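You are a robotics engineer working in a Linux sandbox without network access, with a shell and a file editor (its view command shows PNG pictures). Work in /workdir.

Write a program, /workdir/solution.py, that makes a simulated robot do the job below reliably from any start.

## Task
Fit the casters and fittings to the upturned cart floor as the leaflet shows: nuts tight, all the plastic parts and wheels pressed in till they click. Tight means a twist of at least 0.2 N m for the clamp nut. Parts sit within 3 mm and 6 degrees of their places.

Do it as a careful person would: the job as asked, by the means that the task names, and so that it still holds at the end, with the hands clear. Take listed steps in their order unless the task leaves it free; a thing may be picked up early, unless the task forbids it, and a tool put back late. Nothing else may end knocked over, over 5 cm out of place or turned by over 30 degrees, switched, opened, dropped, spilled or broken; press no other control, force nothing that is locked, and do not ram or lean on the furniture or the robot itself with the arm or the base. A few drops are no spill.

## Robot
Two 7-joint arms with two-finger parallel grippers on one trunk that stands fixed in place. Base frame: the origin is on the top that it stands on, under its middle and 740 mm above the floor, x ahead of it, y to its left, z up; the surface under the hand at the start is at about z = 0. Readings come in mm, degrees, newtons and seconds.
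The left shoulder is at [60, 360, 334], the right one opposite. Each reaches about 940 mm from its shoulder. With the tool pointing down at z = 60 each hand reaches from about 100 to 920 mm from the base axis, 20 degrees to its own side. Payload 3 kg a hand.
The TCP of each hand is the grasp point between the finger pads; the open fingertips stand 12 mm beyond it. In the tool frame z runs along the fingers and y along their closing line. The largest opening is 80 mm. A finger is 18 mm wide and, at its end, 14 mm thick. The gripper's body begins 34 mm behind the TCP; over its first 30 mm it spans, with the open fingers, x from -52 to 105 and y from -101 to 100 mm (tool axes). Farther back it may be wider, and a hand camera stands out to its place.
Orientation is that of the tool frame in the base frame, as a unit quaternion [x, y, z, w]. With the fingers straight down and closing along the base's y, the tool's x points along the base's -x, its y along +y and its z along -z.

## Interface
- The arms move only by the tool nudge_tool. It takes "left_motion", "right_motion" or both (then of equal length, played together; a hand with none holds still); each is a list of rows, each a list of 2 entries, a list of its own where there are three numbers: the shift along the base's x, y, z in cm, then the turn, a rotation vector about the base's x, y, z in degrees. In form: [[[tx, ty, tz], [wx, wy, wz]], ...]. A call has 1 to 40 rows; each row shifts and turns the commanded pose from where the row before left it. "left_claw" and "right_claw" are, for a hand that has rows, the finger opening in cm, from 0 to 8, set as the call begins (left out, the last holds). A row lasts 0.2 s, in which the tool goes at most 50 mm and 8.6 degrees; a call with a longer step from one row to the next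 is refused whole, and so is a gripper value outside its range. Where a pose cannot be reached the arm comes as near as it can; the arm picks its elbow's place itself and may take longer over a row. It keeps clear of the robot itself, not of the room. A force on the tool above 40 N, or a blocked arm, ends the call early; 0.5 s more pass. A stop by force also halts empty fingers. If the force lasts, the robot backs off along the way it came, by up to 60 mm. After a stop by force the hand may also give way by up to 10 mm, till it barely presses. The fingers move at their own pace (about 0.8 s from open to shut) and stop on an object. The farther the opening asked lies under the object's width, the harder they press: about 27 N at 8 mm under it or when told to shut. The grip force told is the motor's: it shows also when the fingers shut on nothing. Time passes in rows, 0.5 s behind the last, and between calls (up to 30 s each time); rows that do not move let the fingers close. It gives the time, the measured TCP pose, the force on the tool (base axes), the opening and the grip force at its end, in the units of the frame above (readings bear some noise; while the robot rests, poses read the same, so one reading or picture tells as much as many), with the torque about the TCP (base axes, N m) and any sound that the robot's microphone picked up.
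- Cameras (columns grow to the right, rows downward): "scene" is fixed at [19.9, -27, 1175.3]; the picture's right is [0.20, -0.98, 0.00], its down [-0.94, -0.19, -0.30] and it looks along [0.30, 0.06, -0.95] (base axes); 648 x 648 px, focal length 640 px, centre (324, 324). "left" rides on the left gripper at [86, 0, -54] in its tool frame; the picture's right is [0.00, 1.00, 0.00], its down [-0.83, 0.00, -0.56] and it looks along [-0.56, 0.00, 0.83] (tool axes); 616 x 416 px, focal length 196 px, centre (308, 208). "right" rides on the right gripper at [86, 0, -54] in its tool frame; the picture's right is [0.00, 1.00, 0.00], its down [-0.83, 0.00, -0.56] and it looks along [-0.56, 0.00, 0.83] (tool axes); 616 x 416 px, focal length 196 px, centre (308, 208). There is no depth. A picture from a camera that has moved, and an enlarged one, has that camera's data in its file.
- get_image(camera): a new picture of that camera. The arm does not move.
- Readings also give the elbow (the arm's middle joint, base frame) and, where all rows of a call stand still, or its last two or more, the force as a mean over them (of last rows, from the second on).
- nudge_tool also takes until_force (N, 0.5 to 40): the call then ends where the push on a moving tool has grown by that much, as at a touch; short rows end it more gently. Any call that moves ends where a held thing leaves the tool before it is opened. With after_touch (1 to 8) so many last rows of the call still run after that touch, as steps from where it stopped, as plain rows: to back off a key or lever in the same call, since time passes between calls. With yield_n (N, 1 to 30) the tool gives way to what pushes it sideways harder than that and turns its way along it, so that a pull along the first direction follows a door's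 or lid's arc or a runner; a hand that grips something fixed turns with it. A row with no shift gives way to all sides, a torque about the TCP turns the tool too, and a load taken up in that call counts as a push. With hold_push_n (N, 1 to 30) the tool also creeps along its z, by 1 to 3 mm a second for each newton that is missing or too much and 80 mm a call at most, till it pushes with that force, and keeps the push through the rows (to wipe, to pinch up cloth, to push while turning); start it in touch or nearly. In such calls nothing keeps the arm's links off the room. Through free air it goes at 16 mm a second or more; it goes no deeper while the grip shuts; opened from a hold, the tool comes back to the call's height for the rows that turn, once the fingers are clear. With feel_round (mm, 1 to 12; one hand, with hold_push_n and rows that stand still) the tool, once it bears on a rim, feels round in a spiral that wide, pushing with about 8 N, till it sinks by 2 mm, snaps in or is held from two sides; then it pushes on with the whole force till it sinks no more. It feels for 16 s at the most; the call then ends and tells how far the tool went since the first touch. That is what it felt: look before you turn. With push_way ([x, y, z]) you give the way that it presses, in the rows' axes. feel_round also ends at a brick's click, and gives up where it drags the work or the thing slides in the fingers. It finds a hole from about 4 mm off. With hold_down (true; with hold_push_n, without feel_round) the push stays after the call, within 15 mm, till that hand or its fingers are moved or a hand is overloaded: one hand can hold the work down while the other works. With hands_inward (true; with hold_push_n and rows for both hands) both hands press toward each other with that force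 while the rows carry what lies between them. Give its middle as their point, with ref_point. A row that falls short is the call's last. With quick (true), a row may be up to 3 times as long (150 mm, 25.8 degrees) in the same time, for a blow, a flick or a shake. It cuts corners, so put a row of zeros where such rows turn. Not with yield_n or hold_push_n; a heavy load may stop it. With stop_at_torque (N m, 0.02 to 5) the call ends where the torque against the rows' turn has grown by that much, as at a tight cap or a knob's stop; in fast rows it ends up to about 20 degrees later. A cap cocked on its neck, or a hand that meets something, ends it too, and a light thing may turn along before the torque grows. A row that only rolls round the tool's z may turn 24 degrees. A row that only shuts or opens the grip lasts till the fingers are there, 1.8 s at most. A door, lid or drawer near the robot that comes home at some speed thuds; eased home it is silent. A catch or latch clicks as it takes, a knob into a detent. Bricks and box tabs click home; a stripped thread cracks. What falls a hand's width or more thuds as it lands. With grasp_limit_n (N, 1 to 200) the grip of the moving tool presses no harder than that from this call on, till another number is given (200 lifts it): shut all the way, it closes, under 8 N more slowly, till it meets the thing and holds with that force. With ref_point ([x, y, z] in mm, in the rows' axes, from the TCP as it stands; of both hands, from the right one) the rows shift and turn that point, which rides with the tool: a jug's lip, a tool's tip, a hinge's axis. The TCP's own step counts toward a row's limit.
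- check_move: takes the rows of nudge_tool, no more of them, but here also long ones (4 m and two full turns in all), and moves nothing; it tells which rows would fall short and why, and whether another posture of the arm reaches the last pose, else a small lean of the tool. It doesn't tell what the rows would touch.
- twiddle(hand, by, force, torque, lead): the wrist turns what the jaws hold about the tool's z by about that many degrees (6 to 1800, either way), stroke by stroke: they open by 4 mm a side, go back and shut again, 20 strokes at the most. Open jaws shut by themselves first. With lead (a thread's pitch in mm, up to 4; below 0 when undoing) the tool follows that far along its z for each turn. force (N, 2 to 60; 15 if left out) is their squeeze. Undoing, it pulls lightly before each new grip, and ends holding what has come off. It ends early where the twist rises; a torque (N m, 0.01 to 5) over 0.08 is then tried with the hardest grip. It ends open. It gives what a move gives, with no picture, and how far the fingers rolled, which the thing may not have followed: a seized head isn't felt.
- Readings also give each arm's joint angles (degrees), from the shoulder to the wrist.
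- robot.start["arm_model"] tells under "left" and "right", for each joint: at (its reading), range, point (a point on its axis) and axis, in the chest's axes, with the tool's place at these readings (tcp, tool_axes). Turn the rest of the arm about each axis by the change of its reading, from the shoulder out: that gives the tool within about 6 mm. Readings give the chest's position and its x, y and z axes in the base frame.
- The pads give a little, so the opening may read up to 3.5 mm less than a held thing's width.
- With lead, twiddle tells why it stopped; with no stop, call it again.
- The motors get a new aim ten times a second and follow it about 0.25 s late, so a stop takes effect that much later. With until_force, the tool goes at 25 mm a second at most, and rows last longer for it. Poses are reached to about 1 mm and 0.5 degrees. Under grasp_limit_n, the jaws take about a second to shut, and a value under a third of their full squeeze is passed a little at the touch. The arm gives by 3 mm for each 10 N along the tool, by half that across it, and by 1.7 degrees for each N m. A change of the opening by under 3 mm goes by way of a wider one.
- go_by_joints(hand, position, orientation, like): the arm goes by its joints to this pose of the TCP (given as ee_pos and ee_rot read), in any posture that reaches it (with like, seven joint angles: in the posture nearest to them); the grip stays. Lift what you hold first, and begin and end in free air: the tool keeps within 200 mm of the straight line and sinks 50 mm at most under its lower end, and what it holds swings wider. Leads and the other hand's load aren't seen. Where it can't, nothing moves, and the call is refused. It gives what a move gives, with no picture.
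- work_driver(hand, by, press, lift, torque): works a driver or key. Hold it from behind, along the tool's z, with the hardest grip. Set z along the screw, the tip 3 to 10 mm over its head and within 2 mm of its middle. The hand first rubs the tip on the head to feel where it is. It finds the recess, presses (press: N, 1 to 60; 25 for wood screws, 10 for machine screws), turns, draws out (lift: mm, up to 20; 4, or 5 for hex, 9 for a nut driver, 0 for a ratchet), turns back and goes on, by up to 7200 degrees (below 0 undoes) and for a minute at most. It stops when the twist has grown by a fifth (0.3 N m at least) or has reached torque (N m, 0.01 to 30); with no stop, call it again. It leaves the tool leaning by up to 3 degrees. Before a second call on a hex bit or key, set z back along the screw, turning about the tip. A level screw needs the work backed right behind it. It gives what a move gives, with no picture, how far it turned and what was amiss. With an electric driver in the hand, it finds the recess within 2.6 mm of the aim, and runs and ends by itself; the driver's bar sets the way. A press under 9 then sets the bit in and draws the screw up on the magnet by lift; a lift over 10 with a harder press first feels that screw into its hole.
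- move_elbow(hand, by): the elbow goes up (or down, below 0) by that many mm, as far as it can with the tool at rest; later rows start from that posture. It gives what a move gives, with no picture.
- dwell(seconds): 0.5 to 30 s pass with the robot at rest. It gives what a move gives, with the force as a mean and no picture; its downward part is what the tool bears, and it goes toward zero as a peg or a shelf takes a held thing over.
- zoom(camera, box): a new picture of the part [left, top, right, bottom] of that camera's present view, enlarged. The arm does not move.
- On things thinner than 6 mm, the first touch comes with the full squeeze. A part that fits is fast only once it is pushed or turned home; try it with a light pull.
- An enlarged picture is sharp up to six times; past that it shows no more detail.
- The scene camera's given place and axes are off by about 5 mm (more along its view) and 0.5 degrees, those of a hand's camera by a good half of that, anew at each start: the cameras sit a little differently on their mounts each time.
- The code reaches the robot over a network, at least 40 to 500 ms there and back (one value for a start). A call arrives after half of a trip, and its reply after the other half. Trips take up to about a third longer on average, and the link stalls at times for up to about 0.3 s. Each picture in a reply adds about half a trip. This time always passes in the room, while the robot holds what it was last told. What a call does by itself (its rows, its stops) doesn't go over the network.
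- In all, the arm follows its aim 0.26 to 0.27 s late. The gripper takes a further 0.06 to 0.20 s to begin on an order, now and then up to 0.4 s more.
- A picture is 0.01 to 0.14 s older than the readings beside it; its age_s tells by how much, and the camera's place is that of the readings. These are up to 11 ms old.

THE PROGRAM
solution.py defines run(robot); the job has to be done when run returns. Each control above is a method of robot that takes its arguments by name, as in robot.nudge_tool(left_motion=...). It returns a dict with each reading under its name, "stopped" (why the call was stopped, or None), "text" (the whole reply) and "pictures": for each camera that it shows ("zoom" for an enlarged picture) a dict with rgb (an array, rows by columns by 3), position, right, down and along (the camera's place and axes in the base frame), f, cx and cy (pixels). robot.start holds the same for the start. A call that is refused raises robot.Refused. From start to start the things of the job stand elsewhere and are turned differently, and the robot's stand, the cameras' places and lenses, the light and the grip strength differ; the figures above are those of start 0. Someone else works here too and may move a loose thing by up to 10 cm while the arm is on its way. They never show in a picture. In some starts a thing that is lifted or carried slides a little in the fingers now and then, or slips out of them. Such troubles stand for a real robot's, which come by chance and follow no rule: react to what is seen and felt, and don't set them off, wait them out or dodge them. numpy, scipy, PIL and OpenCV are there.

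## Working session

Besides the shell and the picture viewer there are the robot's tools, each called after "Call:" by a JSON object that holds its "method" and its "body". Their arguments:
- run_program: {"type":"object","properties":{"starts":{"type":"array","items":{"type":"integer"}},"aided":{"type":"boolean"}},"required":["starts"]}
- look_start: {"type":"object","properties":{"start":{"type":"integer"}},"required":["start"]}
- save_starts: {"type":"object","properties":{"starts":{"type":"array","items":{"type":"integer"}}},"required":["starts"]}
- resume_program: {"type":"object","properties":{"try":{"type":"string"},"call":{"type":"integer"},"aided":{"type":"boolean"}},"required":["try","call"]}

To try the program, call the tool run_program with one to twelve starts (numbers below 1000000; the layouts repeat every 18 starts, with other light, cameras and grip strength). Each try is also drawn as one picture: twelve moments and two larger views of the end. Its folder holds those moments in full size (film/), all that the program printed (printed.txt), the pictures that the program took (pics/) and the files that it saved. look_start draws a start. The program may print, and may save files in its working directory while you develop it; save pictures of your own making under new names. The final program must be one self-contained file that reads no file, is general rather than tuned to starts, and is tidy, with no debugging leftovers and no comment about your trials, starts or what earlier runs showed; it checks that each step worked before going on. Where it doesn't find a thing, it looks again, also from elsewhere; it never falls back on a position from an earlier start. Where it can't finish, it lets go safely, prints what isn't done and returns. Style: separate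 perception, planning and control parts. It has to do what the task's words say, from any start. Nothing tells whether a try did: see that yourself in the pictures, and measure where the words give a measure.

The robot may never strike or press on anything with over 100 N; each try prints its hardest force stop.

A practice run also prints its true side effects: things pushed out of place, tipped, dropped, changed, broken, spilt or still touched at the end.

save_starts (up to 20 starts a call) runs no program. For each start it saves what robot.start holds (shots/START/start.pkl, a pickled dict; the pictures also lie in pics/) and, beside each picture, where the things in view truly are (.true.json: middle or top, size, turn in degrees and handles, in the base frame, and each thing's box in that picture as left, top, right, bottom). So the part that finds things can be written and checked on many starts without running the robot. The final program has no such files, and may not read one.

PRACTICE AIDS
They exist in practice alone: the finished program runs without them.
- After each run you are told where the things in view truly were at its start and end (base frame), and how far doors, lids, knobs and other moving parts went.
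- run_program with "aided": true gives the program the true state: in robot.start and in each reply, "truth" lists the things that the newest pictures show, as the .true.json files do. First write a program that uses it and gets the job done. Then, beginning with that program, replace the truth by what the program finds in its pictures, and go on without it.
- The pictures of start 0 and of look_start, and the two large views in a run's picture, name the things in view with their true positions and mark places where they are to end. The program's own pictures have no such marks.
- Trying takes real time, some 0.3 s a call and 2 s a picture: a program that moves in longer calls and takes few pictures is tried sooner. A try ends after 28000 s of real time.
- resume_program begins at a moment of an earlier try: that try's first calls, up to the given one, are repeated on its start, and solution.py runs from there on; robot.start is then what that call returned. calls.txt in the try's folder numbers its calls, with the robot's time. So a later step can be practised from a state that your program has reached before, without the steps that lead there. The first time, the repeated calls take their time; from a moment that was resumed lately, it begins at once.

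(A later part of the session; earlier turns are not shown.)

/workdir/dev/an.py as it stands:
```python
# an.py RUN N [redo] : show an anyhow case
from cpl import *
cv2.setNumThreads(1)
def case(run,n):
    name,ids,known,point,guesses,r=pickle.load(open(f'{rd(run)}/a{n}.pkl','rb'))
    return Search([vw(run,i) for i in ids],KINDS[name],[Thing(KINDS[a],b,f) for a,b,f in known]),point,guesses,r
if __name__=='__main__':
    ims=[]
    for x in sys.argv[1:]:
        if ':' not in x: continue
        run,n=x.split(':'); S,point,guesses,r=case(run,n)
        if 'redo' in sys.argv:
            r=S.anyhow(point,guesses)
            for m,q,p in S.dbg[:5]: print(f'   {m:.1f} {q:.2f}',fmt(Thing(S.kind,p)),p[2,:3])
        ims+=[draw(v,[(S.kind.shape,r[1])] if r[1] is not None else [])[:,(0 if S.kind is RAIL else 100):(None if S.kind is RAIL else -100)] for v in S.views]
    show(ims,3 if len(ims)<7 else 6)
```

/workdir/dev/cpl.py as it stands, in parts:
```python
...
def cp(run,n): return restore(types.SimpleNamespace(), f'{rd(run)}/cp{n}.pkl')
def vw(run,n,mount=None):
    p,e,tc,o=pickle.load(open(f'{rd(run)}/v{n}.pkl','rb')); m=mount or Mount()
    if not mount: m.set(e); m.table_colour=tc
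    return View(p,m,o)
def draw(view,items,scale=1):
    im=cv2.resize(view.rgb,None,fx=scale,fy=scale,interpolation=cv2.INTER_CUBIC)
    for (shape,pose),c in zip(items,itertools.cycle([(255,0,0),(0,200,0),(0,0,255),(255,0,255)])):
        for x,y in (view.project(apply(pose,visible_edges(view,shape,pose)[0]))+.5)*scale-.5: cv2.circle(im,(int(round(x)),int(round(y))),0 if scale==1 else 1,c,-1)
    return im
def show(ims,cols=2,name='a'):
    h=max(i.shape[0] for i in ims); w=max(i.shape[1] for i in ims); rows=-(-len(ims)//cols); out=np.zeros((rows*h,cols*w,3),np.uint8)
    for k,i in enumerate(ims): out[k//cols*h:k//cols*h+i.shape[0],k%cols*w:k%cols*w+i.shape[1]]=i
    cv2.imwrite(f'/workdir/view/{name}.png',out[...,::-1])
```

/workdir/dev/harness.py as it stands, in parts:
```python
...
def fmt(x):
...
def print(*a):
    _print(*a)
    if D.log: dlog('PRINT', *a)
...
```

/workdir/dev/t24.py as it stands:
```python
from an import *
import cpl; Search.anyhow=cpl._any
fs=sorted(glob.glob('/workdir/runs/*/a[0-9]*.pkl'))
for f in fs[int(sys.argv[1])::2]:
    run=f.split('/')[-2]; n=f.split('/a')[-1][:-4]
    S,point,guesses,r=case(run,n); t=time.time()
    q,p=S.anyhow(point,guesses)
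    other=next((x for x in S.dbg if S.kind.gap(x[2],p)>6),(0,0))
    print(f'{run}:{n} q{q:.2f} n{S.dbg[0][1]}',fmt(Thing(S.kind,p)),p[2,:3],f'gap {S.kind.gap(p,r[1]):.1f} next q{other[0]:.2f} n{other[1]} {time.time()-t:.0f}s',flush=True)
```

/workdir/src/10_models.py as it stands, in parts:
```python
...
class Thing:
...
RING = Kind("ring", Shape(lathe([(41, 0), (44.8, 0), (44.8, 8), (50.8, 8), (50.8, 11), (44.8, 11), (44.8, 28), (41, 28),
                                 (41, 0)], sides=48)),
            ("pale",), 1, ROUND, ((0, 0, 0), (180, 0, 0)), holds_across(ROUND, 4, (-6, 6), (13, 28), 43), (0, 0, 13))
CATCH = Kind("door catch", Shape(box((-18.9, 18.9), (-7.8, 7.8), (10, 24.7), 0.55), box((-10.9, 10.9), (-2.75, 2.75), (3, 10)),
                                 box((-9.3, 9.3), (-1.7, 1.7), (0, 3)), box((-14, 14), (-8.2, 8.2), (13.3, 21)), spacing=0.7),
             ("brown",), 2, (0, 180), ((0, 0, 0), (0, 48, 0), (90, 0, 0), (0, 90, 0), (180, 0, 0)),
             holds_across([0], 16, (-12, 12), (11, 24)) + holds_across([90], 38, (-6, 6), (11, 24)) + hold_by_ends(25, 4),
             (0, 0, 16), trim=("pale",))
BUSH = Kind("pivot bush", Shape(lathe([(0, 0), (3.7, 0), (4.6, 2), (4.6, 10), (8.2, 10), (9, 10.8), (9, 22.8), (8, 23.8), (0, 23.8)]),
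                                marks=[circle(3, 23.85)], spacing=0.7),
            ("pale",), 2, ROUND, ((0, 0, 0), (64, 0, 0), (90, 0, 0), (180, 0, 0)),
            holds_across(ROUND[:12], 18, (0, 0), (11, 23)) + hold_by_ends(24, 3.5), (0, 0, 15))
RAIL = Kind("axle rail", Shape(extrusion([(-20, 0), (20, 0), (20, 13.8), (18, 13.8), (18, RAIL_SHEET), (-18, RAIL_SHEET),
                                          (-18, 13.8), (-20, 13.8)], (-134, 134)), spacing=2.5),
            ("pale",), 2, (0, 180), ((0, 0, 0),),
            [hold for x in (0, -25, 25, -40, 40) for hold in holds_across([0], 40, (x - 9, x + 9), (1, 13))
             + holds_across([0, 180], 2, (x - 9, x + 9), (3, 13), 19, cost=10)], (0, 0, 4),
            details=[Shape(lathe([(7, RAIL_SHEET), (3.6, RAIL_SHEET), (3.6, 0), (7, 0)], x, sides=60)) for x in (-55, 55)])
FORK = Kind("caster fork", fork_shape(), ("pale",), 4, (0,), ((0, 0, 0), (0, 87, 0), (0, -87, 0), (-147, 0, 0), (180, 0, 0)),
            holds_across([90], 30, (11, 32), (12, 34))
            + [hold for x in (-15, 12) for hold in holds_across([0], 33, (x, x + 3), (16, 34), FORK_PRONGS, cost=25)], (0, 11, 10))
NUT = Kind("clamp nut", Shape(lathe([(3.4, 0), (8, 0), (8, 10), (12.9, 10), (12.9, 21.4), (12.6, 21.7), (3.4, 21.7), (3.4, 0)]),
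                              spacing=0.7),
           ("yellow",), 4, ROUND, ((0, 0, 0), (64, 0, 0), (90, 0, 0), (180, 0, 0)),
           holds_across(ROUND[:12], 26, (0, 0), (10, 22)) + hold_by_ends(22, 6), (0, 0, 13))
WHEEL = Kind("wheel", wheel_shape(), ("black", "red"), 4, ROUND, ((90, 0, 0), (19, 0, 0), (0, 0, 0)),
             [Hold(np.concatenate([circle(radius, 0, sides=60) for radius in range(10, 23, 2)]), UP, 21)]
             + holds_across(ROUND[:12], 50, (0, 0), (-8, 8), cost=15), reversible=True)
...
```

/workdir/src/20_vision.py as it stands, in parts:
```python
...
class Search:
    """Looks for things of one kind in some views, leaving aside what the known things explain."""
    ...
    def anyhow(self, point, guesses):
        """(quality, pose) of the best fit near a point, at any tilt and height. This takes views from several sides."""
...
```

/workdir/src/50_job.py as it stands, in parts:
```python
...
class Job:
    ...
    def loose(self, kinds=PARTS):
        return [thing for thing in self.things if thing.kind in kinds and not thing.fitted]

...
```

```bash
cd /workdir/dev && export OMP_NUM_THREADS=1 OPENBLAS_NUM_THREADS=1 && sed -i 's/,flush=True//' t24.py && (python t24.py 0 > /tmp/o0 & python t24.py 1 > /tmp/o1; wait); sort /tmp/o0 /tmp/o1
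```

```text
035_start2:352 q0.55 n2449 caster fork@[457.   29.9  49.2]L0 [ 0.06 -0.28  0.96] gap 0.0 next q0.35 n2556 24s
035_start2:516 q0.14 n1096 caster fork@[ 411.6 -276.9   11.6]L4 [ 0.02  0.54 -0.84] gap 79.6 next q0.11 n1650 21s
036_start10:303 q0.59 n515 pivot bush@[314.8 203.8  26.2]L2 [0.27 0.96 0.04] gap 0.5 next q0.34 n488 9s
036_start12:1098 q0.55 n2270 caster fork@[503.2  -3.9  46.9]L0 [ 0.01 -0.23  0.97] gap 0.8 next q0.29 n2256 25s
036_start12:126 q0.77 n878 door catch@[305.  -67.9  23.2]L0 [0.01 0.41 0.91] gap 5.1 next q0.50 n868 16s
036_start12:381 q0.64 n1532 door catch@[ 309.3 -196.8   29.5]L4 [-0.   -0.01 -1.  ] gap 0.2 next q0.36 n1494 16s
036_start12:646 q0.69 n491 pivot bush@[ 325.7 -231.3   25.8]L2 [ 0.28  0.96 -0.01] gap 0.0 next q0.36 n498 8s
036_start12:805 q0.59 n1864 axle rail@[461.6 147.7   6.5]L0 [-0.  0.  1.] gap 44.7 next q0.48 n1899 12s
036_start12:872 q0.52 n1866 axle rail@[464.5 147.9   6.6]L0 [ 0.   -0.02  1.  ] gap 44.8 next q0.49 n959 11s
036_start12:991 q0.67 n1984 axle rail@[ 351.4 -119.9   36.7]L0 [-0.05 -0.37  0.93] gap 0.0 next q0.63 n1933 16s
036_start13:1105 q0.59 n933 wheel@[351.7 -13.3  50.5]L0 [-0.99  0.14  0.  ] gap 0.5 next q0.31 n999 9s
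036_start13:283 q0.73 n525 pivot bush@[327.4  27.9  25.8]L2 [-0.65  0.76  0.04] gap 0.3 next q0.41 n515 9s
036_start13:446 q0.60 n1922 axle rail@[352.  118.6  43.1]L0 [0. 0. 1.] gap 18.5 next q0.59 n1872 18s
036_start13:517 q0.51 n2503 caster fork@[457.8 277.2  19.7]L0 [-0.01  0.    1.  ] gap 0.1 next q0.14 n2407 23s
036_start13:696 q0.59 n981 clamp nut@[497.5 106.5  29.3]L3 [ 0.   -0.01 -1.  ] gap 0.0 next q0.41 n904 11s
036_start13:842 q0.65 n594 clamp nut@[501.8  41.2  39. ]L0 [-0. -0.  1.] gap 0.0 next q0.29 n746 9s
036_start17:248 q0.69 n839 door catch@[ 308.9 -140.    20.7]L0 [-0.01  0.02  1.  ] gap 8.4 next q0.58 n827 14s
036_start17:529 q0.67 n2080 axle rail@[ 351.5 -103.2   23.5]L0 [-0.   -0.01  1.  ] gap 0.1 next q0.61 n2060 12s
036_start17:584 q0.54 n1992 caster fork@[501.1 -18.2  38.9]L0 [ 0. -0.  1.] gap 0.0 next q0.38 n2361 24s
036_start4:127 q0.71 n2256 ring@[ 427.4 -103.2   23.7]L0 [0. 0. 1.] gap 0.3 next q0.58 n2317 13s
036_start4:344 q0.51 n2074 axle rail@[ 496.9 -104.4   33.6]L0 [0.01 0.13 0.99] gap 19.2 next q0.50 n2019 11s
036_start4:419 q0.65 n2077 axle rail@[368.9 -45.3  43. ]L0 [-0.08  0.21  0.98] gap 0.0 next q0.57 n2070 15s
036_start4:527 q0.50 n1942 caster fork@[502.  -18.3  38.3]L0 [ 0. -0.  1.] gap 0.0 next q0.28 n2145 18s
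036_start7:182 q0.71 n839 door catch@[309.2 131.5  20.6]L0 [-0.01  0.02  1.  ] gap 8.1 next q0.55 n870 14s
036_start7:221 q0.74 n1050 door catch@[303.4 136.9  25.7]L2 [-0.04  0.76  0.65] gap 0.4 next q0.42 n1068 17s
036_start7:509 q0.70 n1973 axle rail@[351.7  95.8  23.1]L0 [0.   0.02 1.  ] gap 0.3 next q0.64 n1925 14s
036_start7:558 q0.44 n1812 caster fork@[503.3 181.3  39. ]L0 [ 0. -0.  1.] gap 109.6 next q0.22 n2109 20s
036_start7:96 q0.69 n2239 ring@[440.1  17.8  30.9]L0 [0. 0. 1.] gap 0.0 next q0.32 n2295 10s
```

```bash
cd /workdir/dev && export OMP_NUM_THREADS=1 OPENBLAS_NUM_THREADS=1 && cat > t25.py <<'E'
from an import *
import cpl; Search.anyhow=cpl._any
cs=[('036_start17',584,k) for k in (BUSH,FORK,NUT,WHEEL,CATCH)]+[('036_start7',509,k) for k in (BUSH,FORK,RAIL)]+[('036_start12',381,k) for k in (BUSH,CATCH)]+[('036_start13',1105,k) for k in (BUSH,WHEEL,FORK)]+[('036_start4',127,k) for k in (BUSH,RING)]+[('036_start10',303,BUSH)]
for run,n,k in cs[int(sys.argv[1])::2]:
    S,point,guesses,r=case(run,n); t=time.time()
    p=r[1] if n!=381 else r[1]
    S=Search(S.views,k,S.known+[Thing(S.kind,p)])
    q,p=S.anyhow(point,[])
    print(f'{run}:{n} {k.name} q{q:.2f}',p is not None and (S.dbg[0][1],fmt(Thing(S.kind,p)),p[2,:3]))
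E
(python t25.py 0 > /tmp/o0 & python t25.py 1 > /tmp/o1; wait); sort /tmp/o0 /tmp/o1
```

```text
036_start10:303 pivot bush q0.15 (456, 'pivot bush@[318.5 200.8  31.2]L2', array([0.16, 0.98, 0.07]))
036_start12:381 door catch q0.00 False
036_start12:381 pivot bush q0.10 (450, 'pivot bush@[ 311.7 -194.2   36.3]L1', array([0.17, 0.92, 0.34]))
036_start13:1105 caster fork q0.10 (1421, 'caster fork@[339.1  21.8  42.9]L4', array([-0.56,  0.28, -0.78]))
036_start13:1105 pivot bush q0.00 False
036_start13:1105 wheel q0.14 (1106, 'wheel@[341.  -16.4  62.8]L1', array([ 0.63, -0.44, -0.64]))
036_start17:584 caster fork q0.00 False
036_start17:584 clamp nut q0.00 (671, 'clamp nut@[492.   -1.6  36.7]L2', array([-0.  ,  1.  , -0.02]))
036_start17:584 door catch q0.30 (1485, 'door catch@[515.4 -27.9  43.6]L4', array([-0.21,  0.45, -0.87]))
036_start17:584 pivot bush q0.19 (487, 'pivot bush@[515.7  -9.6  52.5]L2', array([-0.  ,  1.  ,  0.05]))
036_start17:584 wheel q0.14 (1167, 'wheel@[496.9 -23.7  53.5]L0', array([0.24, 0.88, 0.41]))
036_start4:127 pivot bush q0.16 (531, 'pivot bush@[412.9 -94.2  58.7]L3', array([ 0.54, -0.4 , -0.74]))
036_start4:127 ring q0.33 (1981, 'ring@[ 422.3 -102.5   24. ]L1', array([-0.01,  0.18, -0.98]))
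036_start7:509 axle rail q0.24 (851, 'axle rail@[333.8 101.1  26.2]L0', array([-0.03, -0.14, -0.99]))
036_start7:509 caster fork q0.26 (1411, 'caster fork@[341.   79.9  46.1]L4', array([ 0.02,  0.01, -1.  ]))
036_start7:509 pivot bush q0.22 (541, 'pivot bush@[334.6  82.   58. ]L2', array([ 0.72, -0.4 , -0.57]))
```

```bash
cd /workdir && for r in 032 033 034; do echo $r; ./L ${r}_start3 | grep -E "hold_push_n: 10|TROUBLE" | cut -c1-170 | head -30; done; ./L 036_start12 806 872 | grep -E "hold_push_n: 10|TROUBLE" | cut -c1-170 | head -8
```

```text
032
033
[172 t544] r 40 [0. 0. 0.] {hold_push_n: 10} (510.3,-253.9,30.8 y-0.2 p0.2) F [1.9, 0.3, -8.0] M [0.0, 0.0, -0.05] w 16.9 
[173 t553] r 40 [0. 0. 0.] {hold_push_n: 10} (510.4,-254.1,31.6 y-0.2 p0.1) F [0.2, 0.7, -8.8] M [0.02, 0.02, -0.01] w 16.9 
[175 t563] r 40 [0. 0. 0.] {hold_push_n: 10} (510.1,-254.0,32.4 y-0.2 p0.1) F [2.8, 0.8, -11.7] M [0.02, 0.0, -0.03] w 16.9 
[176 t572] r 40 [0. 0. 0.] {hold_push_n: 10} (510.3,-253.8,33.0 y-0.2 p0.1) F [1.0, -0.7, -9.7] M [0.0, -0.01, -0.03] w 16.9 
[178 t582] r 40 [0. 0. 0.] {hold_push_n: 10} (510.5,-254.0,33.7 y-0.2 p0.1) F [2.1, 0.2, -11.9] M [0.01, 0.0, -0.04] w 16.9 
[179 t591] r 40 [0. 0. 0.] {hold_push_n: 10} (510.2,-254.0,34.6 y-0.2 p0.1) F [0.5, 0.5, -9.1] M [-0.02, -0.02, -0.05] w 16.9 
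[181 t600] r 40 [0. 0. 0.] {hold_push_n: 10} (510.2,-254.0,35.3 y-0.2 p0.1) F [1.1, 0.0, -12.5] M [0.0, -0.02, -0.03] w 16.9 
[182 t609] r 40 [0. 0. 0.] {hold_push_n: 10} (510.4,-253.9,35.9 y-0.2 p0.1) F [1.4, 0.3, -8.9] M [-0.01, -0.06, -0.02] w 16.9 
034
[180 t534] r 40 [0. 0. 0.] {hold_push_n: 10} (507.9,-254.7,41.5 y14.8 p10.1) F [3.3, 0.9, -7.3] M [0.03, 0.0, -0.02] w 16.4 
[181 t543] r 40 [0. 0. 0.] {hold_push_n: 10} (507.8,-254.8,42.3 y14.8 p10.1) F [4.3, 0.9, -8.5] M [0.01, -0.05, 0.0] w 16.4 
[182 t552] r 40 [0. 0. 0.] {hold_push_n: 10} (507.6,-254.8,43.2 y14.8 p10.1) F [4.9, 1.3, -10.7] M [0.03, -0.01, -0.02] w 16.4 
[183 t561] r 40 [0. 0. 0.] {hold_push_n: 10} (507.5,-254.9,44.3 y14.9 p10.2) F [3.7, 0.6, -11.3] M [0.0, -0.04, -0.01] w 16.4 
[184 t569] r 40 [0. 0. 0.] {hold_push_n: 10} (507.3,-253.7,48.5 y14.9 p10.1) F [-0.7, 0.2, 0.1] M [0.02, 0.01, -0.02] w 0.2 stopped in row 33 (right hand): the held thing
[184 t569] ! fit TROUBLE the pivot bush is not in the fingers
[207 t615] ! fit TROUBLE the fingers didnt get hold of the pivot bush
[231 t664] ! fit TROUBLE the fingers didnt get hold of the pivot bush
[253 t711] ! fit TROUBLE the fingers didnt get hold of the pivot bush
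[274 t758] ! fit TROUBLE the fingers didnt get hold of the pivot bush
[297 t803] ! fit TROUBLE the fingers didnt get hold of the pivot bush
[320 t845] ! fit TROUBLE the fingers didnt get hold of the pivot bush
[345 t900] ! fit TROUBLE the fingers didnt get hold of the pivot bush
[367 t953] r 40 [0. 0. 0.] {hold_push_n: 10} (509.3,-252.7,39.8 y104.8 p0.1) F [2.7, 0.6, -8.8] M [0.04, -0.01, 0.02] w 17.0 stops so far: 1, the hardest at 40 N {stops s
[368 t962] r 40 [0. 0. 0.] {hold_push_n: 10} (509.3,-252.5,40.5 y104.8 p0.1) F [1.1, 0.4, -10.2] M [0.01, 0.0, 0.01] w 17.0 stops so far: 1, the hardest at 40 N {stops so
[369 t971] r 40 [0. 0. 0.] {hold_push_n: 10} (509.3,-252.6,41.2 y104.8 p0.1) F [1.4, 0.0, -9.0] M [0.01, 0.01, 0.03] w 17.0 stops so far: 1, the hardest at 40 N {stops so
[370 t980] r 40 [0. 0. 0.] {hold_push_n: 10} (509.4,-252.8,41.9 y104.8 p0.1) F [1.0, 1.0, -9.9] M [0.05, 0.0, -0.03] w 17.0 stops so far: 1, the hardest at 40 N {stops so
[371 t989] r 40 [0. 0. 0.] {hold_push_n: 10} (509.4,-252.7,42.3 y104.8 p0.1) F [1.1, 0.1, -11.0] M [0.03, -0.02, 0.01] w 17.0 stops so far: 1, the hardest at 40 N {stops 
[372 t998] r 40 [0. 0. 0.] {hold_push_n: 10} (508.9,-252.5,126.3 y104.8 p0.2) F [0.6, -0.1, 0.2] M [-0.02, -0.02, -0.04] w 17.0 stops so far: 1, the hardest at 40 N {stop
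[377 t1006] ! insert TROUBLE the pivot bush has slid too far in the fingers
[377 t1006] ! fit TROUBLE the pivot bush has slid too far in the fingers
[823 t1467] l 40 [0. 0. 0.] {hold_push_n: 10} (462.0,136.0,18.1 y-90.2 p0.4) F [0.0, -3.2, -10.1] M [0.2, -0.22, 0.13] w 39.5 
[824 t1475] l 40 [0. 0. 0.] {hold_push_n: 10} (462.0,136.2,18.1 y-90.3 p0.3) F [0.6, -1.6, -10.0] M [0.14, -0.13, 0.06] w 39.5 
[825 t1484] l 40 [0. 0. 0.] {hold_push_n: 10} (462.0,136.2,18.2 y-90.3 p0.3) F [1.1, -1.2, -10.1] M [0.19, -0.19, 0.07] w 39.5 
[826 t1493] l 40 [0. 0. 0.] {hold_push_n: 10} (462.0,136.3,18.2 y-90.3 p0.2) F [0.7, 0.3, -9.6] M [0.13, -0.12, 0.07] w 39.5 
[827 t1501] l 40 [0. 0. 0.] {hold_push_n: 10} (462.0,136.3,18.2 y-90.5 p0.2) F [-0.2, 0.6, -9.9] M [0.12, -0.19, 0.04] w 39.5 
[828 t1510] l 40 [0. 0. 0.] {hold_push_n: 10} (462.0,136.3,18.2 y-90.5 p0.2) F [0.3, -1.2, -8.8] M [0.11, -0.18, 0.0] w 39.5 
[829 t1518] l 40 [0. 0. 0.] {hold_push_n: 10} (462.0,136.3,18.2 y-90.5 p0.2) F [0.2, -0.5, -10.0] M [0.11, -0.17, 0.04] w 39.5 
[830 t1527] l 40 [0. 0. 0.] {hold_push_n: 10} (462.0,136.3,18.2 y-90.5 p0.2) F [0.2, 0.3, -9.9] M [0.06, -0.15, 0.02] w 39.5 
```

```bash
cd /workdir && ./L 036_start12 745 790 | cut -c1-200; ./L 036_start13 960 990 | cut -c1-250
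```

```text
[745 t1331] l 1 [0. 0. 0.] (461.8,111.6,76.7 y-90.2 p-0.4) F [-0.6, 0.3, -0.2] M [-0.01, -0.01, 0.04] w 79.6 
[746 t1331] = near axle rail q0.62 axle rail@[463.7 152.4 6.9]L0 was [461.9 151.4 6.9]
[746 t1331] CP axle rail [ 502.41 -104.23 17. ]
[746 t1331] > fit axle rail@[463.7 152.4 6.9]L0,<left c25 w40 p6.0,3.5 o1 to(502.5,-64.2,41.4 y-90.1 p0.0)>,(502.4,-104.2,17.0 y89.9 p180.0)
[750 t1338] l 2 [ 2.23 80.8 -0.3 ] {claw: 8.0} (464.2,194.5,75.0 y-90.4 p-0.2) F [-0.7, 0.5, -0.4] M [0.0, 0.01, 0.02] w 79.6 
[751 t1339] l 1 [0. 0. 0.] (464.2,194.5,75.0 y-90.3 p0.1) F [0.1, -1.0, -0.4] M [0.0, 0.02, -0.02] w 79.6 
[752 t1339] = near axle rail q0.58 axle rail@[462.4 143.5 6.9]L0 was [463.7 152.4 6.9]
[752 t1339] CP axle rail [ 502.41 -104.23 17. ]
[752 t1339] > fit axle rail@[462.4 143.5 6.9]L0,<left c25 w40 p6.0,3.5 o1 to(502.3,-144.2,41.4 y-90.1 p0.0)>,(502.4,-104.2,17.0 y89.9 p180.0)
[756 t1348] l 3 [ -2.52 -90.99 1.4 ] {claw: 8.0} (460.7,102.5,76.7 y-91.1 p0.2) F [0.7, -0.1, -0.1] M [-0.01, -0.01, 0.01] w 79.6 
[757 t1348] l 1 [0. 0. 0.] (461.0,102.9,77.0 y-91.1 p0.0) F [-0.3, -0.6, -0.7] M [0.0, -0.01, -0.01] w 79.6 
[758 t1348] = near axle rail q0.65 axle rail@[463.5 148.5 6.9]L0 was [462.4 143.5 6.9]
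[758 t1348] CP axle rail [ 502.41 -104.23 17. ]
[758 t1348] > fit axle rail@[463.5 148.5 6.9]L0,<left c25 w40 p6.0,3.5 o1 to(502.5,-64.2,41.4 y-90.1 p0.0)>,(502.4,-104.2,17.0 y89.9 p180.0)
[762 t1356] l 2 [ 3.4 85.59 -0.6 ] {claw: 8.0} (462.7,185.7,77.7 y-91.5 p0.1) F [0.4, 0.3, 0.6] M [0.01, -0.02, -0.01] w 79.6 
[763 t1358] l 1 [0. 0. 0.] (461.6,186.3,77.9 y-91.5 p0.1) F [0.8, -0.1, 0.2] M [-0.04, 0.02, 0.02] w 79.6 
[764 t1358] = near axle rail q0.60 axle rail@[462.3 141.5 6.9]L0 was [463.5 148.5 6.9]
[764 t1358] CP axle rail [ 502.41 -104.23 17. ]
[764 t1358] > fit axle rail@[462.3 141.5 6.9]L0,<left c25 w40 p6.0,3.5 o1 to(502.3,-144.2,41.4 y-90.1 p0.0)>,(502.4,-104.2,17.0 y89.9 p180.0)
[768 t1366] l 2 [ -0. -84.79 -1.5 ] {claw: 8.0} (461.7,101.9,75.8 y-91.2 p0.1) F [-0.1, 0.3, -0.1] M [-0.01, -0.01, -0.01] w 79.6 
[769 t1367] l 1 [0. 0. 0.] (461.7,102.0,75.9 y-91.3 p-0.1) F [0.6, 0.2, -0.2] M [0.01, -0.01, 0.02] w 79.6 
[770 t1367] = near axle rail q0.70 axle rail@[461.9 142.5 6.9]L0 was [462.3 141.5 6.9]
[772 t1369] l 1 [-0.11 0.5 0.5 ] {claw: 5.2} (462.4,103.0,75.8 y-90.2 p-0.1) F [0.5, -0.2, 0.0] M [0.01, 0.04, -0.01] w 52.7 
[773 t1371] l 9 [ -0.81 -0.5 -40. ] {uf: 4} (464.4,101.9,35.9 y-90.2 p-0.1) F [0.4, 0.1, 0.0] M [-0.02, 0.0, -0.03] w 52.7 
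[774 t1372] l 3 [-3. 1. 0.] (461.5,102.5,35.7 y-90.2 p-0.1) F [0.7, 0.0, 0.4] M [0.02, 0.0, -0.03] w 52.7 
[775 t1374] l 4 [ 0.09 0. -19.3 ] {uf: 4} (461.2,101.9,16.5 y-90.6 p0.4) F [-0.8, -0.3, -0.8] M [0.01, 0.02, 0.03] w 52.7 
[776 t1375] l 2 [0. 1. 0.] (461.0,103.4,16.8 y-90.6 p0.4) F [-0.4, -0.7, 0.4] M [-0.04, 0.01, 0.02] w 52.7 
[777 t1376] l 2 [ 1. -1. 0.] (462.4,102.3,16.8 y-90.6 p0.4) F [1.4, 0.7, 0.9] M [-0.02, 0.01, -0.01] w 52.7 
[778 t1377] l 2 [-1. 0. 0.] (461.3,103.0,16.5 y-90.6 p0.4) F [0.2, -0.2, 0.4] M [0.01, -0.01, 0.0] w 52.7 
[779 t1378] l 1 [0. 0. 0.] {claw: 0.0} (461.1,102.1,16.7 y-90.6 p0.3) F [-3.3, 0.8, 1.5] M [0.23, -0.23, 0.03] w 39.8 
[780 t1379] l 10 [22.55 39.63 -0.3 ] {uf: 12} (461.8,103.8,16.7 y-90.6 p0.1) F [1.2, 0.5, 0.4] M [-0.11, -0.11, 0.13] w 39.8 TOUCH 3 ( 
[780 t1379] ! fit TROUBLE the left hand didnt get there: stopped in row 3 (left hand)
[780 t1379] PRINT Trying again: the left hand didnt get there: stopped in row 3 (left hand).
[780 t1379] > recover axle rail,(502.4,-104.2,17.0 y89.9 p180.0)
[780 t1379] > unload 
[781 t1380] l 6 [ 0. 0. 25.] {uf: 12} (461.3,103.7,16.7 y-90.3 p0.1) F [0.8, 0.0, 0.6] M [-0.09, -0.01, 0.05] w 39.8 TOUCH 3 ( 
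[782 t1382] l 1 [0. 0. 0.] {claw: 4.779999999999999} (462.4,103.3,16.5 y-90.3 p0.1) F [-0.1, 0.4, -0.1] M [-0.01, -0.04, -0.06] w 47.7 
[783 t1384] l 3 [ 0. 0. 45.] {uf: 12} (461.8,103.3,62.3 y-90.3 p0.1) F [-0.2, -1.0, 0.6] M [-0.02, 0.01, 0.05] w 47.7 
[784 t1387] l 4 [ 0. 0. 47.7] {uf: 15} (460.5,104.0,109.9 y-90.3 p0.1) F [0.4, 0.8, 0.2] M [0.03, 0.01, 0.01] w 47.7 
[784 t1387] > look_anew [461.57 143.71 7.26]
[784 t1387] > look_at [461.57 143.71 15. ],240,190,-90.32,20
[786 t1389] l 3 [ 2.8 49.54 57.84] {claw: 8.0} (462.1,151.4,167.0 y-100.2 p15.0) F [-0.4, -0.1, -1.0] M [0.02, -0.01, 0.0] w 79.6 
[787 t1391] l 2 [0. 0. 0.] (462.1,151.5,167.1 y-100.2 p14.9) F [-0.1, 0.0, -0.5] M [-0.04, 0.04, 0.0] w 79.6 
[788 t1391] > look_at [461.57 143.71 15. ],240,190,29.68,20
[790 t1396] l 24 [ -9.91 -11.2 0.64] {claw: 8.0} (453.7,142.5,167.4 y20.2 p14.9) F [-0.2, -0.3, 0.2] M [0.03, 0.04, -0.01] w 79.6 
[960 t2029] = in_hand clamp nut q0.82 [-0.75 -0.09 -0.24 0. -0.33 -0. ]
[961 t2031] r 6 [ 0. -1. -9.] (357.7,45.8,62.6 y30.1 p53.3) F [-0.5, 0.2, -0.5] M [0.0, 0.0, -0.05] w 24.0 
[962 t2032] r 2 [ 0. -1. 0.] (358.1,45.0,62.7 y30.2 p53.3) F [-0.5, -0.9, 0.3] M [0.0, 0.02, 0.04] w 24.0 
[963 t2035] r 6 [ 0.18 0.04 -11.82] {uf: 3} (358.5,44.8,50.8 y30.0 p53.4) F [0.3, 0.2, 0.6] M [-0.03, 0.03, -0.03] w 23.9 TOUCH 6 ( 
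[964 t2036] r 1 [0. 0. 0.] {claw: 3.59} (357.7,44.4,50.9 y29.5 p53.4) F [0.0, 0.5, -0.7] M [0.02, -0.04, 0.01] w 36.1 
[965 t2038] r 4 [ 0. 0. 45.] {uf: 12} (357.3,44.1,96.0 y29.7 p53.3) F [0.2, 0.0, -0.8] M [0.01, 0.01, 0.02] w 36.1 
[967 t2041] r 8 [ -5.41 -2.84 -11. ] {claw: 3.9} (353.1,41.1,84.7 y45.0 p0.5) F [-0.7, 0.7, 0.8] M [0.02, 0.02, -0.02] w 39.0 
[968 t2042] r 1 [ -1.21 0.16 -11.7 ] (351.7,41.3,73.5 y45.0 p-0.2) F [0.8, 0.4, 0.8] M [-0.01, 0.02, -0.03] w 39.0 
[969 t2044] r 6 [ 0.19 -0.04 -25.5 ] {uf: 4} (351.7,41.2,47.4 y45.0 p0.0) F [0.2, -0.8, 0.5] M [0.0, 0.01, 0.02] w 39.0 
[970 t2052] twidd r 0 {hand: right, by: 120, force: 25, lead: 1.0, torque: 0.3} (351.8,41.1,47.5 y-75.0 p-0.4) F [0.8, -0.1, 0.3] M [0.0, -0.06, 0.01] w 38.6 fingers rolled: 120.0 | strokes:
[971 t2055] r 3 [ 0. 0. 45.] {uf: 12} (352.4,41.1,92.6 y-75.0 p-0.3) F [-0.4, -1.1, -0.2] M [0.03, -0.03, 0.01] w 38.6 
[971 t2055] CP wheel [502.04 206.12 50.5 ]
[971 t2055] > fit wheel@[218.4 18.1 24.9]L0,<right c7 w21 p6.0,6.0 o0 to(502.0,206.1,74.4 y89.9 p0.0)>,(502.0,206.1,50.5 y-0.1 p-90.0)
[972 t2055] check right right hand would fall short: row 1 (row 1: the arm would meet the robots body; short by 115.0 mm and 133.0 degrees; another posture of the arm reaches the last pose)
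[973 t2055] > ease right
[974 t2061] r 3 [ 0. 0. 107.4] (351.2,41.7,199.6 y-74.9 p-0.1) F [0.0, 0.0, -0.8] M [0.02, 0.01, 0.01] w 38.6 
[975 t2062] go_by r 0 {hand: right} (352.0,41.6,200.4 y-75.2 p-0.5) F [0.7, -0.5, 0.2] M [0.0, 0.0, -0.02] w 38.6 
[976 t2062] check right right hand would fall short: row 25, 26 (row 25: the arm would meet the robots body; short by 5.0 mm and 9.0 degrees; another posture of the arm reaches the last pose
[977 t2062] check right right hand would fall short: row 25, 26 (row 25: the arm would meet the robots body; short by 3.0 mm and 11.0 degrees; another posture of the arm reaches the last pos
[978 t2062] check right right hand would fall short: row 24, 25, 26 (row 24: the arm would meet the robots body; short by 0.0 mm and 4.0 degrees; another posture of the arm reaches the last 
[979 t2062] check right right hand would fall short: row 26 (row 26: the arm would meet the robots body; short by 242.0 mm and 2.0 degrees; another posture of the arm reaches the last pose)
[980 t2062] check right right hand would fall short: row 26 (row 26: the arm would meet the robots body; short by 240.0 mm and 2.0 degrees; another posture of the arm reaches the last pose)
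[980 t2062] ! fit TROUBLE the right hand finds no way
[980 t2062] PRINT Trying again: the right hand finds no way.
[980 t2062] > recover wheel,(502.0,206.1,50.5 y-0.1 p-90.0)
[980 t2062] CP wheel [502.04 206.12 50.5 ]
[980 t2062] > fit wheel@[262. -60.9 24.9]L0,<left c8 w21 p6.0,6.0 o0 to(502.0,206.1,74.4 y-90.1 p-0.0)>,(502.0,206.1,50.5 y-0.1 p-90.0)
[982 t2069] r 2 [ 0. 0. 79.6] (351.8,41.8,280.0 y-75.2 p-0.4) F [-0.3, 0.3, 0.7] M [-0.01, -0.01, 0.0] w 38.6 
[983 t2075] r 24 [ -61.8 -741.8 60. ] {claw: 8.0} (290.8,-701.2,340.2 y-55.0 p0.2) F [0.5, 0.1, -0.2] M [0.02, 0.01, 0.03] w 80.1 
[984 t2075] check left left hand would fall short: row 1 (row 1: the arm would meet the robots body; short by 538.0 mm and 98.0 degrees; another posture of the arm reaches the last pose)
[987 t2081] l 24 [ -28.32 -759.6 -231.6 ] {claw: 8.0} (261.1,-63.0,107.8 y-93.9 p0.2) F [0.1, -0.3, 0.0] M [0.0, 0.01, -0.03] w 80.0 
[988 t2082] l 1 [0. 0. 0.] (261.3,-62.8,107.9 y-93.7 p0.1) F [-0.2, 1.5, -0.4] M [-0.02, -0.02, 0.0] w 80.0 
[989 t2082] = near wheel q0.73 wheel@[261.8 -60.6 24.9]L0 was [262. -60.9 24.9]
```

```bash
cd /workdir && for r in 036_start12 036_start17 023_start9; do echo $r; ./L $r | grep -A14 -E "> (fit|set_aside) axle.* o1 " | grep -A3 "claw: 0.0" | cut -c1-170; done; ./L 036_start12 900 935 | cut -c1-170
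```

```text
036_start12
[779 t1378] l 1 [0. 0. 0.] {claw: 0.0} (461.1,102.1,16.7 y-90.6 p0.3) F [-3.3, 0.8, 1.5] M [0.23, -0.23, 0.03] w 39.8 
[780 t1379] l 10 [22.55 39.63 -0.3 ] {uf: 12} (461.8,103.8,16.7 y-90.6 p0.1) F [1.2, 0.5, 0.4] M [-0.11, -0.11, 0.13] w 39.8 TOUCH 3 ( 
[780 t1379] ! fit TROUBLE the left hand didnt get there: stopped in row 3 (left hand)
[780 t1379] PRINT Trying again: the left hand didnt get there: stopped in row 3 (left hand).
--
[887 t1745] l 1 [0. 0. 0.] {claw: 0.0} (461.9,146.4,15.5 y-90.6 p-0.1) F [-0.4, -0.2, 0.2] M [-0.18, 0.1, -0.09] w 39.6 
[888 t1747] l 6 [ 7.77 28.45 0.62] {uf: 12} (470.0,174.2,16.0 y-90.4 p0.2) F [0.2, 1.2, -0.8] M [-0.2, 0.05, -0.03] w 39.6 
[889 t1750] l 5 [ 0. 0. 30.] {uf: 9} (468.9,175.6,46.3 y-90.4 p0.2) F [-0.5, 0.4, -1.5] M [0.02, -0.03, 0.02] w 39.6 
[889 t1750] > unload [(444.0,148.1,16.4 y179.5 p0.0)]
036_start17
023_start9
[900 t1766] > look_at [443.92 148.39 15. ],240,190,-60.34,20
[902 t1771] l 24 [-14.77 8.43 -1.16] {claw: 8.0} (439.0,156.4,167.6 y-60.2 p14.8) F [-0.8, 0.5, -0.5] M [0.01, -0.01, 0.0] w 79.4 
[903 t1772] l 2 [0. 0. 0.] (439.5,156.9,167.7 y-60.1 p14.7) F [0.9, 1.1, -1.0] M [0.01, 0.01, -0.01] w 79.4 
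[904 t1772] > take_stock [.,.]
[904 t1772] = find_parts axle rail 1 [[0.72,axle rail@[445.1 148.5 6.9]L0]]
[904 t1772] CP axle rail [ 502.41 -104.23 17. ]
[904 t1772] > fit axle rail@[445.1 148.5 6.9]L0,<left c25 w40 p6.0,3.5 o0 to(502.5,-64.2,41.4 y-90.1 p0.0)>,(502.4,-104.2,17.0 y89.9 p180.0)
[908 t1789] l 24 [ 45.61 -8.63 -91.3 ] {claw: 8.0} (485.5,147.9,76.6 y179.8 p0.1) F [-0.3, -0.2, 1.0] M [0.01, -0.03, -0.02] w 79.4 
[909 t1790] l 1 [0. 0. 0.] (485.5,147.8,76.6 y179.9 p0.1) F [0.3, 0.3, -0.1] M [0.04, -0.01, -0.02] w 79.4 
[910 t1790] = near axle rail q0.80 axle rail@[445.5 148.3 6.9]L0 was [445.1 148.5 6.9]
[912 t1792] l 1 [-0.05 0.29 -0.2 ] {claw: 5.2} (484.8,148.2,76.4 y179.4 p0.1) F [0.6, -0.7, -0.3] M [0.02, -0.02, -0.01] w 51.8 
[913 t1794] l 9 [ 0.65 -0.11 -40.6 ] {uf: 4} (485.8,147.9,37.2 y179.9 p0.1) F [0.0, -0.3, 0.0] M [-0.01, 0.0, 0.01] w 51.8 
[914 t1796] l 2 [ 0. 0. -1.] (486.4,148.7,35.7 y179.9 p0.1) F [-0.1, -0.8, 0.5] M [0.01, -0.04, 0.02] w 51.8 
[915 t1797] l 2 [-1. -1. 0.] (485.6,147.8,34.8 y179.9 p0.1) F [0.3, -0.9, 0.6] M [-0.01, -0.02, 0.02] w 51.8 
[916 t1798] l 4 [ -0.15 0.29 -18.4 ] {uf: 4} (484.8,147.6,17.2 y-180.0 p0.1) F [0.6, 0.6, 0.1] M [0.0, 0.01, 0.03] w 51.8 
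[917 t1799] l 2 [ 1. 0. -1.] (486.2,147.4,16.2 y179.9 p0.1) F [-0.8, -0.3, 0.1] M [0.02, 0.01, 0.01] w 51.8 
[918 t1800] l 2 [-1. 1. 0.] (485.2,148.3,16.1 y179.9 p0.1) F [0.3, 0.6, 0.2] M [0.0, 0.04, 0.0] w 51.8 
[919 t1802] l 1 [0. 0. 0.] {claw: 0.0} (485.3,148.2,16.1 y-180.0 p0.1) F [0.6, 0.4, -0.4] M [-0.03, 0.39, 0.04] w 39.6 
[920 t1804] l 5 [ 0. 0. 30.] {uf: 9} (485.1,149.5,45.3 y179.5 p-0.2) F [0.6, 0.0, -3.7] M [0.03, -0.06, 0.02] w 39.6 
[920 t1804] > insert (502.4,-104.2,17.0 y89.9 p180.0)
[922 t1805] l 1 [ 0. 0. 39.7] (483.9,150.3,84.9 y179.5 p-0.2) F [0.5, -1.0, -2.7] M [-0.01, -0.12, -0.01] w 39.6 
[923 t1808] l 12 [ 18.59 -214.53 0.1 ] (503.5,-64.7,85.7 y-90.2 p-0.1) F [0.3, 0.3, -2.3] M [0.1, -0.03, 0.0] w 39.6 
[924 t1809] l 1 [ -1.01 0.47 -19.3 ] (502.4,-64.0,66.1 y-89.7 p0.1) F [-0.3, 0.2, -1.6] M [0.1, -0.05, 0.06] w 39.6 
[925 t1810] l 1 [0. 0. 0.] (502.4,-64.1,66.4 y-89.8 p0.1) F [-0.3, 0.6, -2.6] M [0.14, 0.05, -0.03] w 39.6 
[926 t1810] = in_hand axle rail q0.84 [-0.46 -0.04 -0.29 -0. -0.04 0.08]
[927 t1812] l 6 [ 0. 0. -9.] (502.3,-65.6,57.1 y-89.8 p0.1) F [0.2, -0.5, -2.5] M [0.13, -0.01, 0.0] w 39.6 
[928 t1813] l 3 [ 0. 2. -1.] (502.6,-62.5,56.3 y-89.8 p0.1) F [-0.6, 0.3, -2.2] M [0.1, 0.01, -0.02] w 39.6 
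[929 t1814] l 2 [ 0. -1. 0.] (502.2,-63.5,56.3 y-89.8 p0.1) F [-0.1, 0.6, -2.5] M [0.13, -0.01, 0.01] w 39.6 
[930 t1816] l 8 [ 0.27 -0.27 -15.16] {uf: 3} (502.5,-64.2,41.4 y-89.8 p0.1) F [-0.1, -1.3, -2.5] M [0.1, 0.02, 0.07] w 39.6 
[931 t1818] l 1 [0. 0. 0.] {claw: 4.66} (502.6,-64.3,41.6 y-90.3 p0.0) F [0.0, -0.2, -0.9] M [-0.04, 0.0, -0.03] w 46.4 
[932 t1820] l 3 [ 0. 0. 45.] {uf: 12} (502.5,-63.6,86.0 y-90.3 p0.1) F [0.2, 0.4, -0.5] M [-0.03, -0.01, 0.03] w 46.4 
[932 t1820] > press axle rail,(502.4,-104.2,17.0 y89.9 p180.0)
[934 t1821] l 1 [ -0.09 -40.63 5.2 ] {claw: 1.6} (501.9,-103.3,91.8 y-89.7 p0.0) F [-0.2, -0.2, -0.2] M [0.01, 0.01, 0.02] w 15.8 
[935 t1823] l 6 [ 0.51 -0.93 -25.6 ] {uf: 4} (502.6,-105.5,65.7 y-90.2 p0.0) F [0.4, -0.8, 0.1] M [0.0, 0.01, -0.02] w 15.8 
```

```bash
cd /workdir/dev && export OMP_NUM_THREADS=1 OPENBLAS_NUM_THREADS=1 && python - <<'E'
from cpl import *
job=cp('036_start12',764)
r=[t for t in job.loose([RAIL])]
print([fmt(t) for t in job.things])
ims=[]
for n in (770,764,788,792):
    try: v=vw('036_start12',n)
    except Exception as e: print(n,e); continue
    ims.append(draw(v,[(RAIL.shape,t.pose) for t in r]))
show(ims,2)
E
ls /workdir/runs/036_start12/v7[89]*.pkl
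```

```text
['arm foot@[ 21. 360. 150.]L0', 'arm foot@[  21. -360.  150.]L0', 'post@[  0.   0. 150.]L0', 'cart floor@[ 414.  -104.1   26. ]L0', 'battens@[ 414.4 -104.1    7. ]L0', 'studs and label@[404.3 -80.4  26.5]L0', 'leaflet@[ 669.8 -104.   131. ]L0', 'block@[ 461.9 -471.6    8. ]L0', 'strips@[ 279.2 -419.2    4. ]L0', 'carton@[719.1 334.4  55. ]L0', 'axle rail@[462.3 141.5   6.9]L0', 'caster fork@[161.8 276.9  19.9]L0', 'caster fork@[550.4 221.8  19.9]L0', 'wheel@[ 538.  -620.9   24.9]L0', 'wheel@[  99.5 -207.9   24.9]L0', 'wheel@[215.2 -78.   24.9]L0', 'wheel@[ 305.9 -263.2   24.9]L0', 'clamp nut@[ 538.3 -314.5   10.8]L0', 'clamp nut@[ 360.9 -599.4   10.8]L0', 'clamp nut@[ 193.5 -247.5   10.8]L0', 'ring@[ 427.4 -104.1   23. ]L0', 'door catch@[309.4 -67.8  19.4]L0', 'axle rail@[ 641.7 -495.3    6.9]L0', 'caster fork@[119.8 -11.9  19.9]L0', 'clamp nut@[ 194.  -168.    10.8]L0', 'door catch@[ 309.2 -139.8   19.4]L0', 'pivot bush@[309.5  16.2  18.9]L0', 'caster fork@[234.1  74.2  19.9]L0', 'pivot bush@[ 309.1 -223.8   18.9]L0']
/workdir/runs/036_start12/v788.pkl
/workdir/runs/036_start12/v792.pkl
/workdir/runs/036_start12/v796.pkl
```

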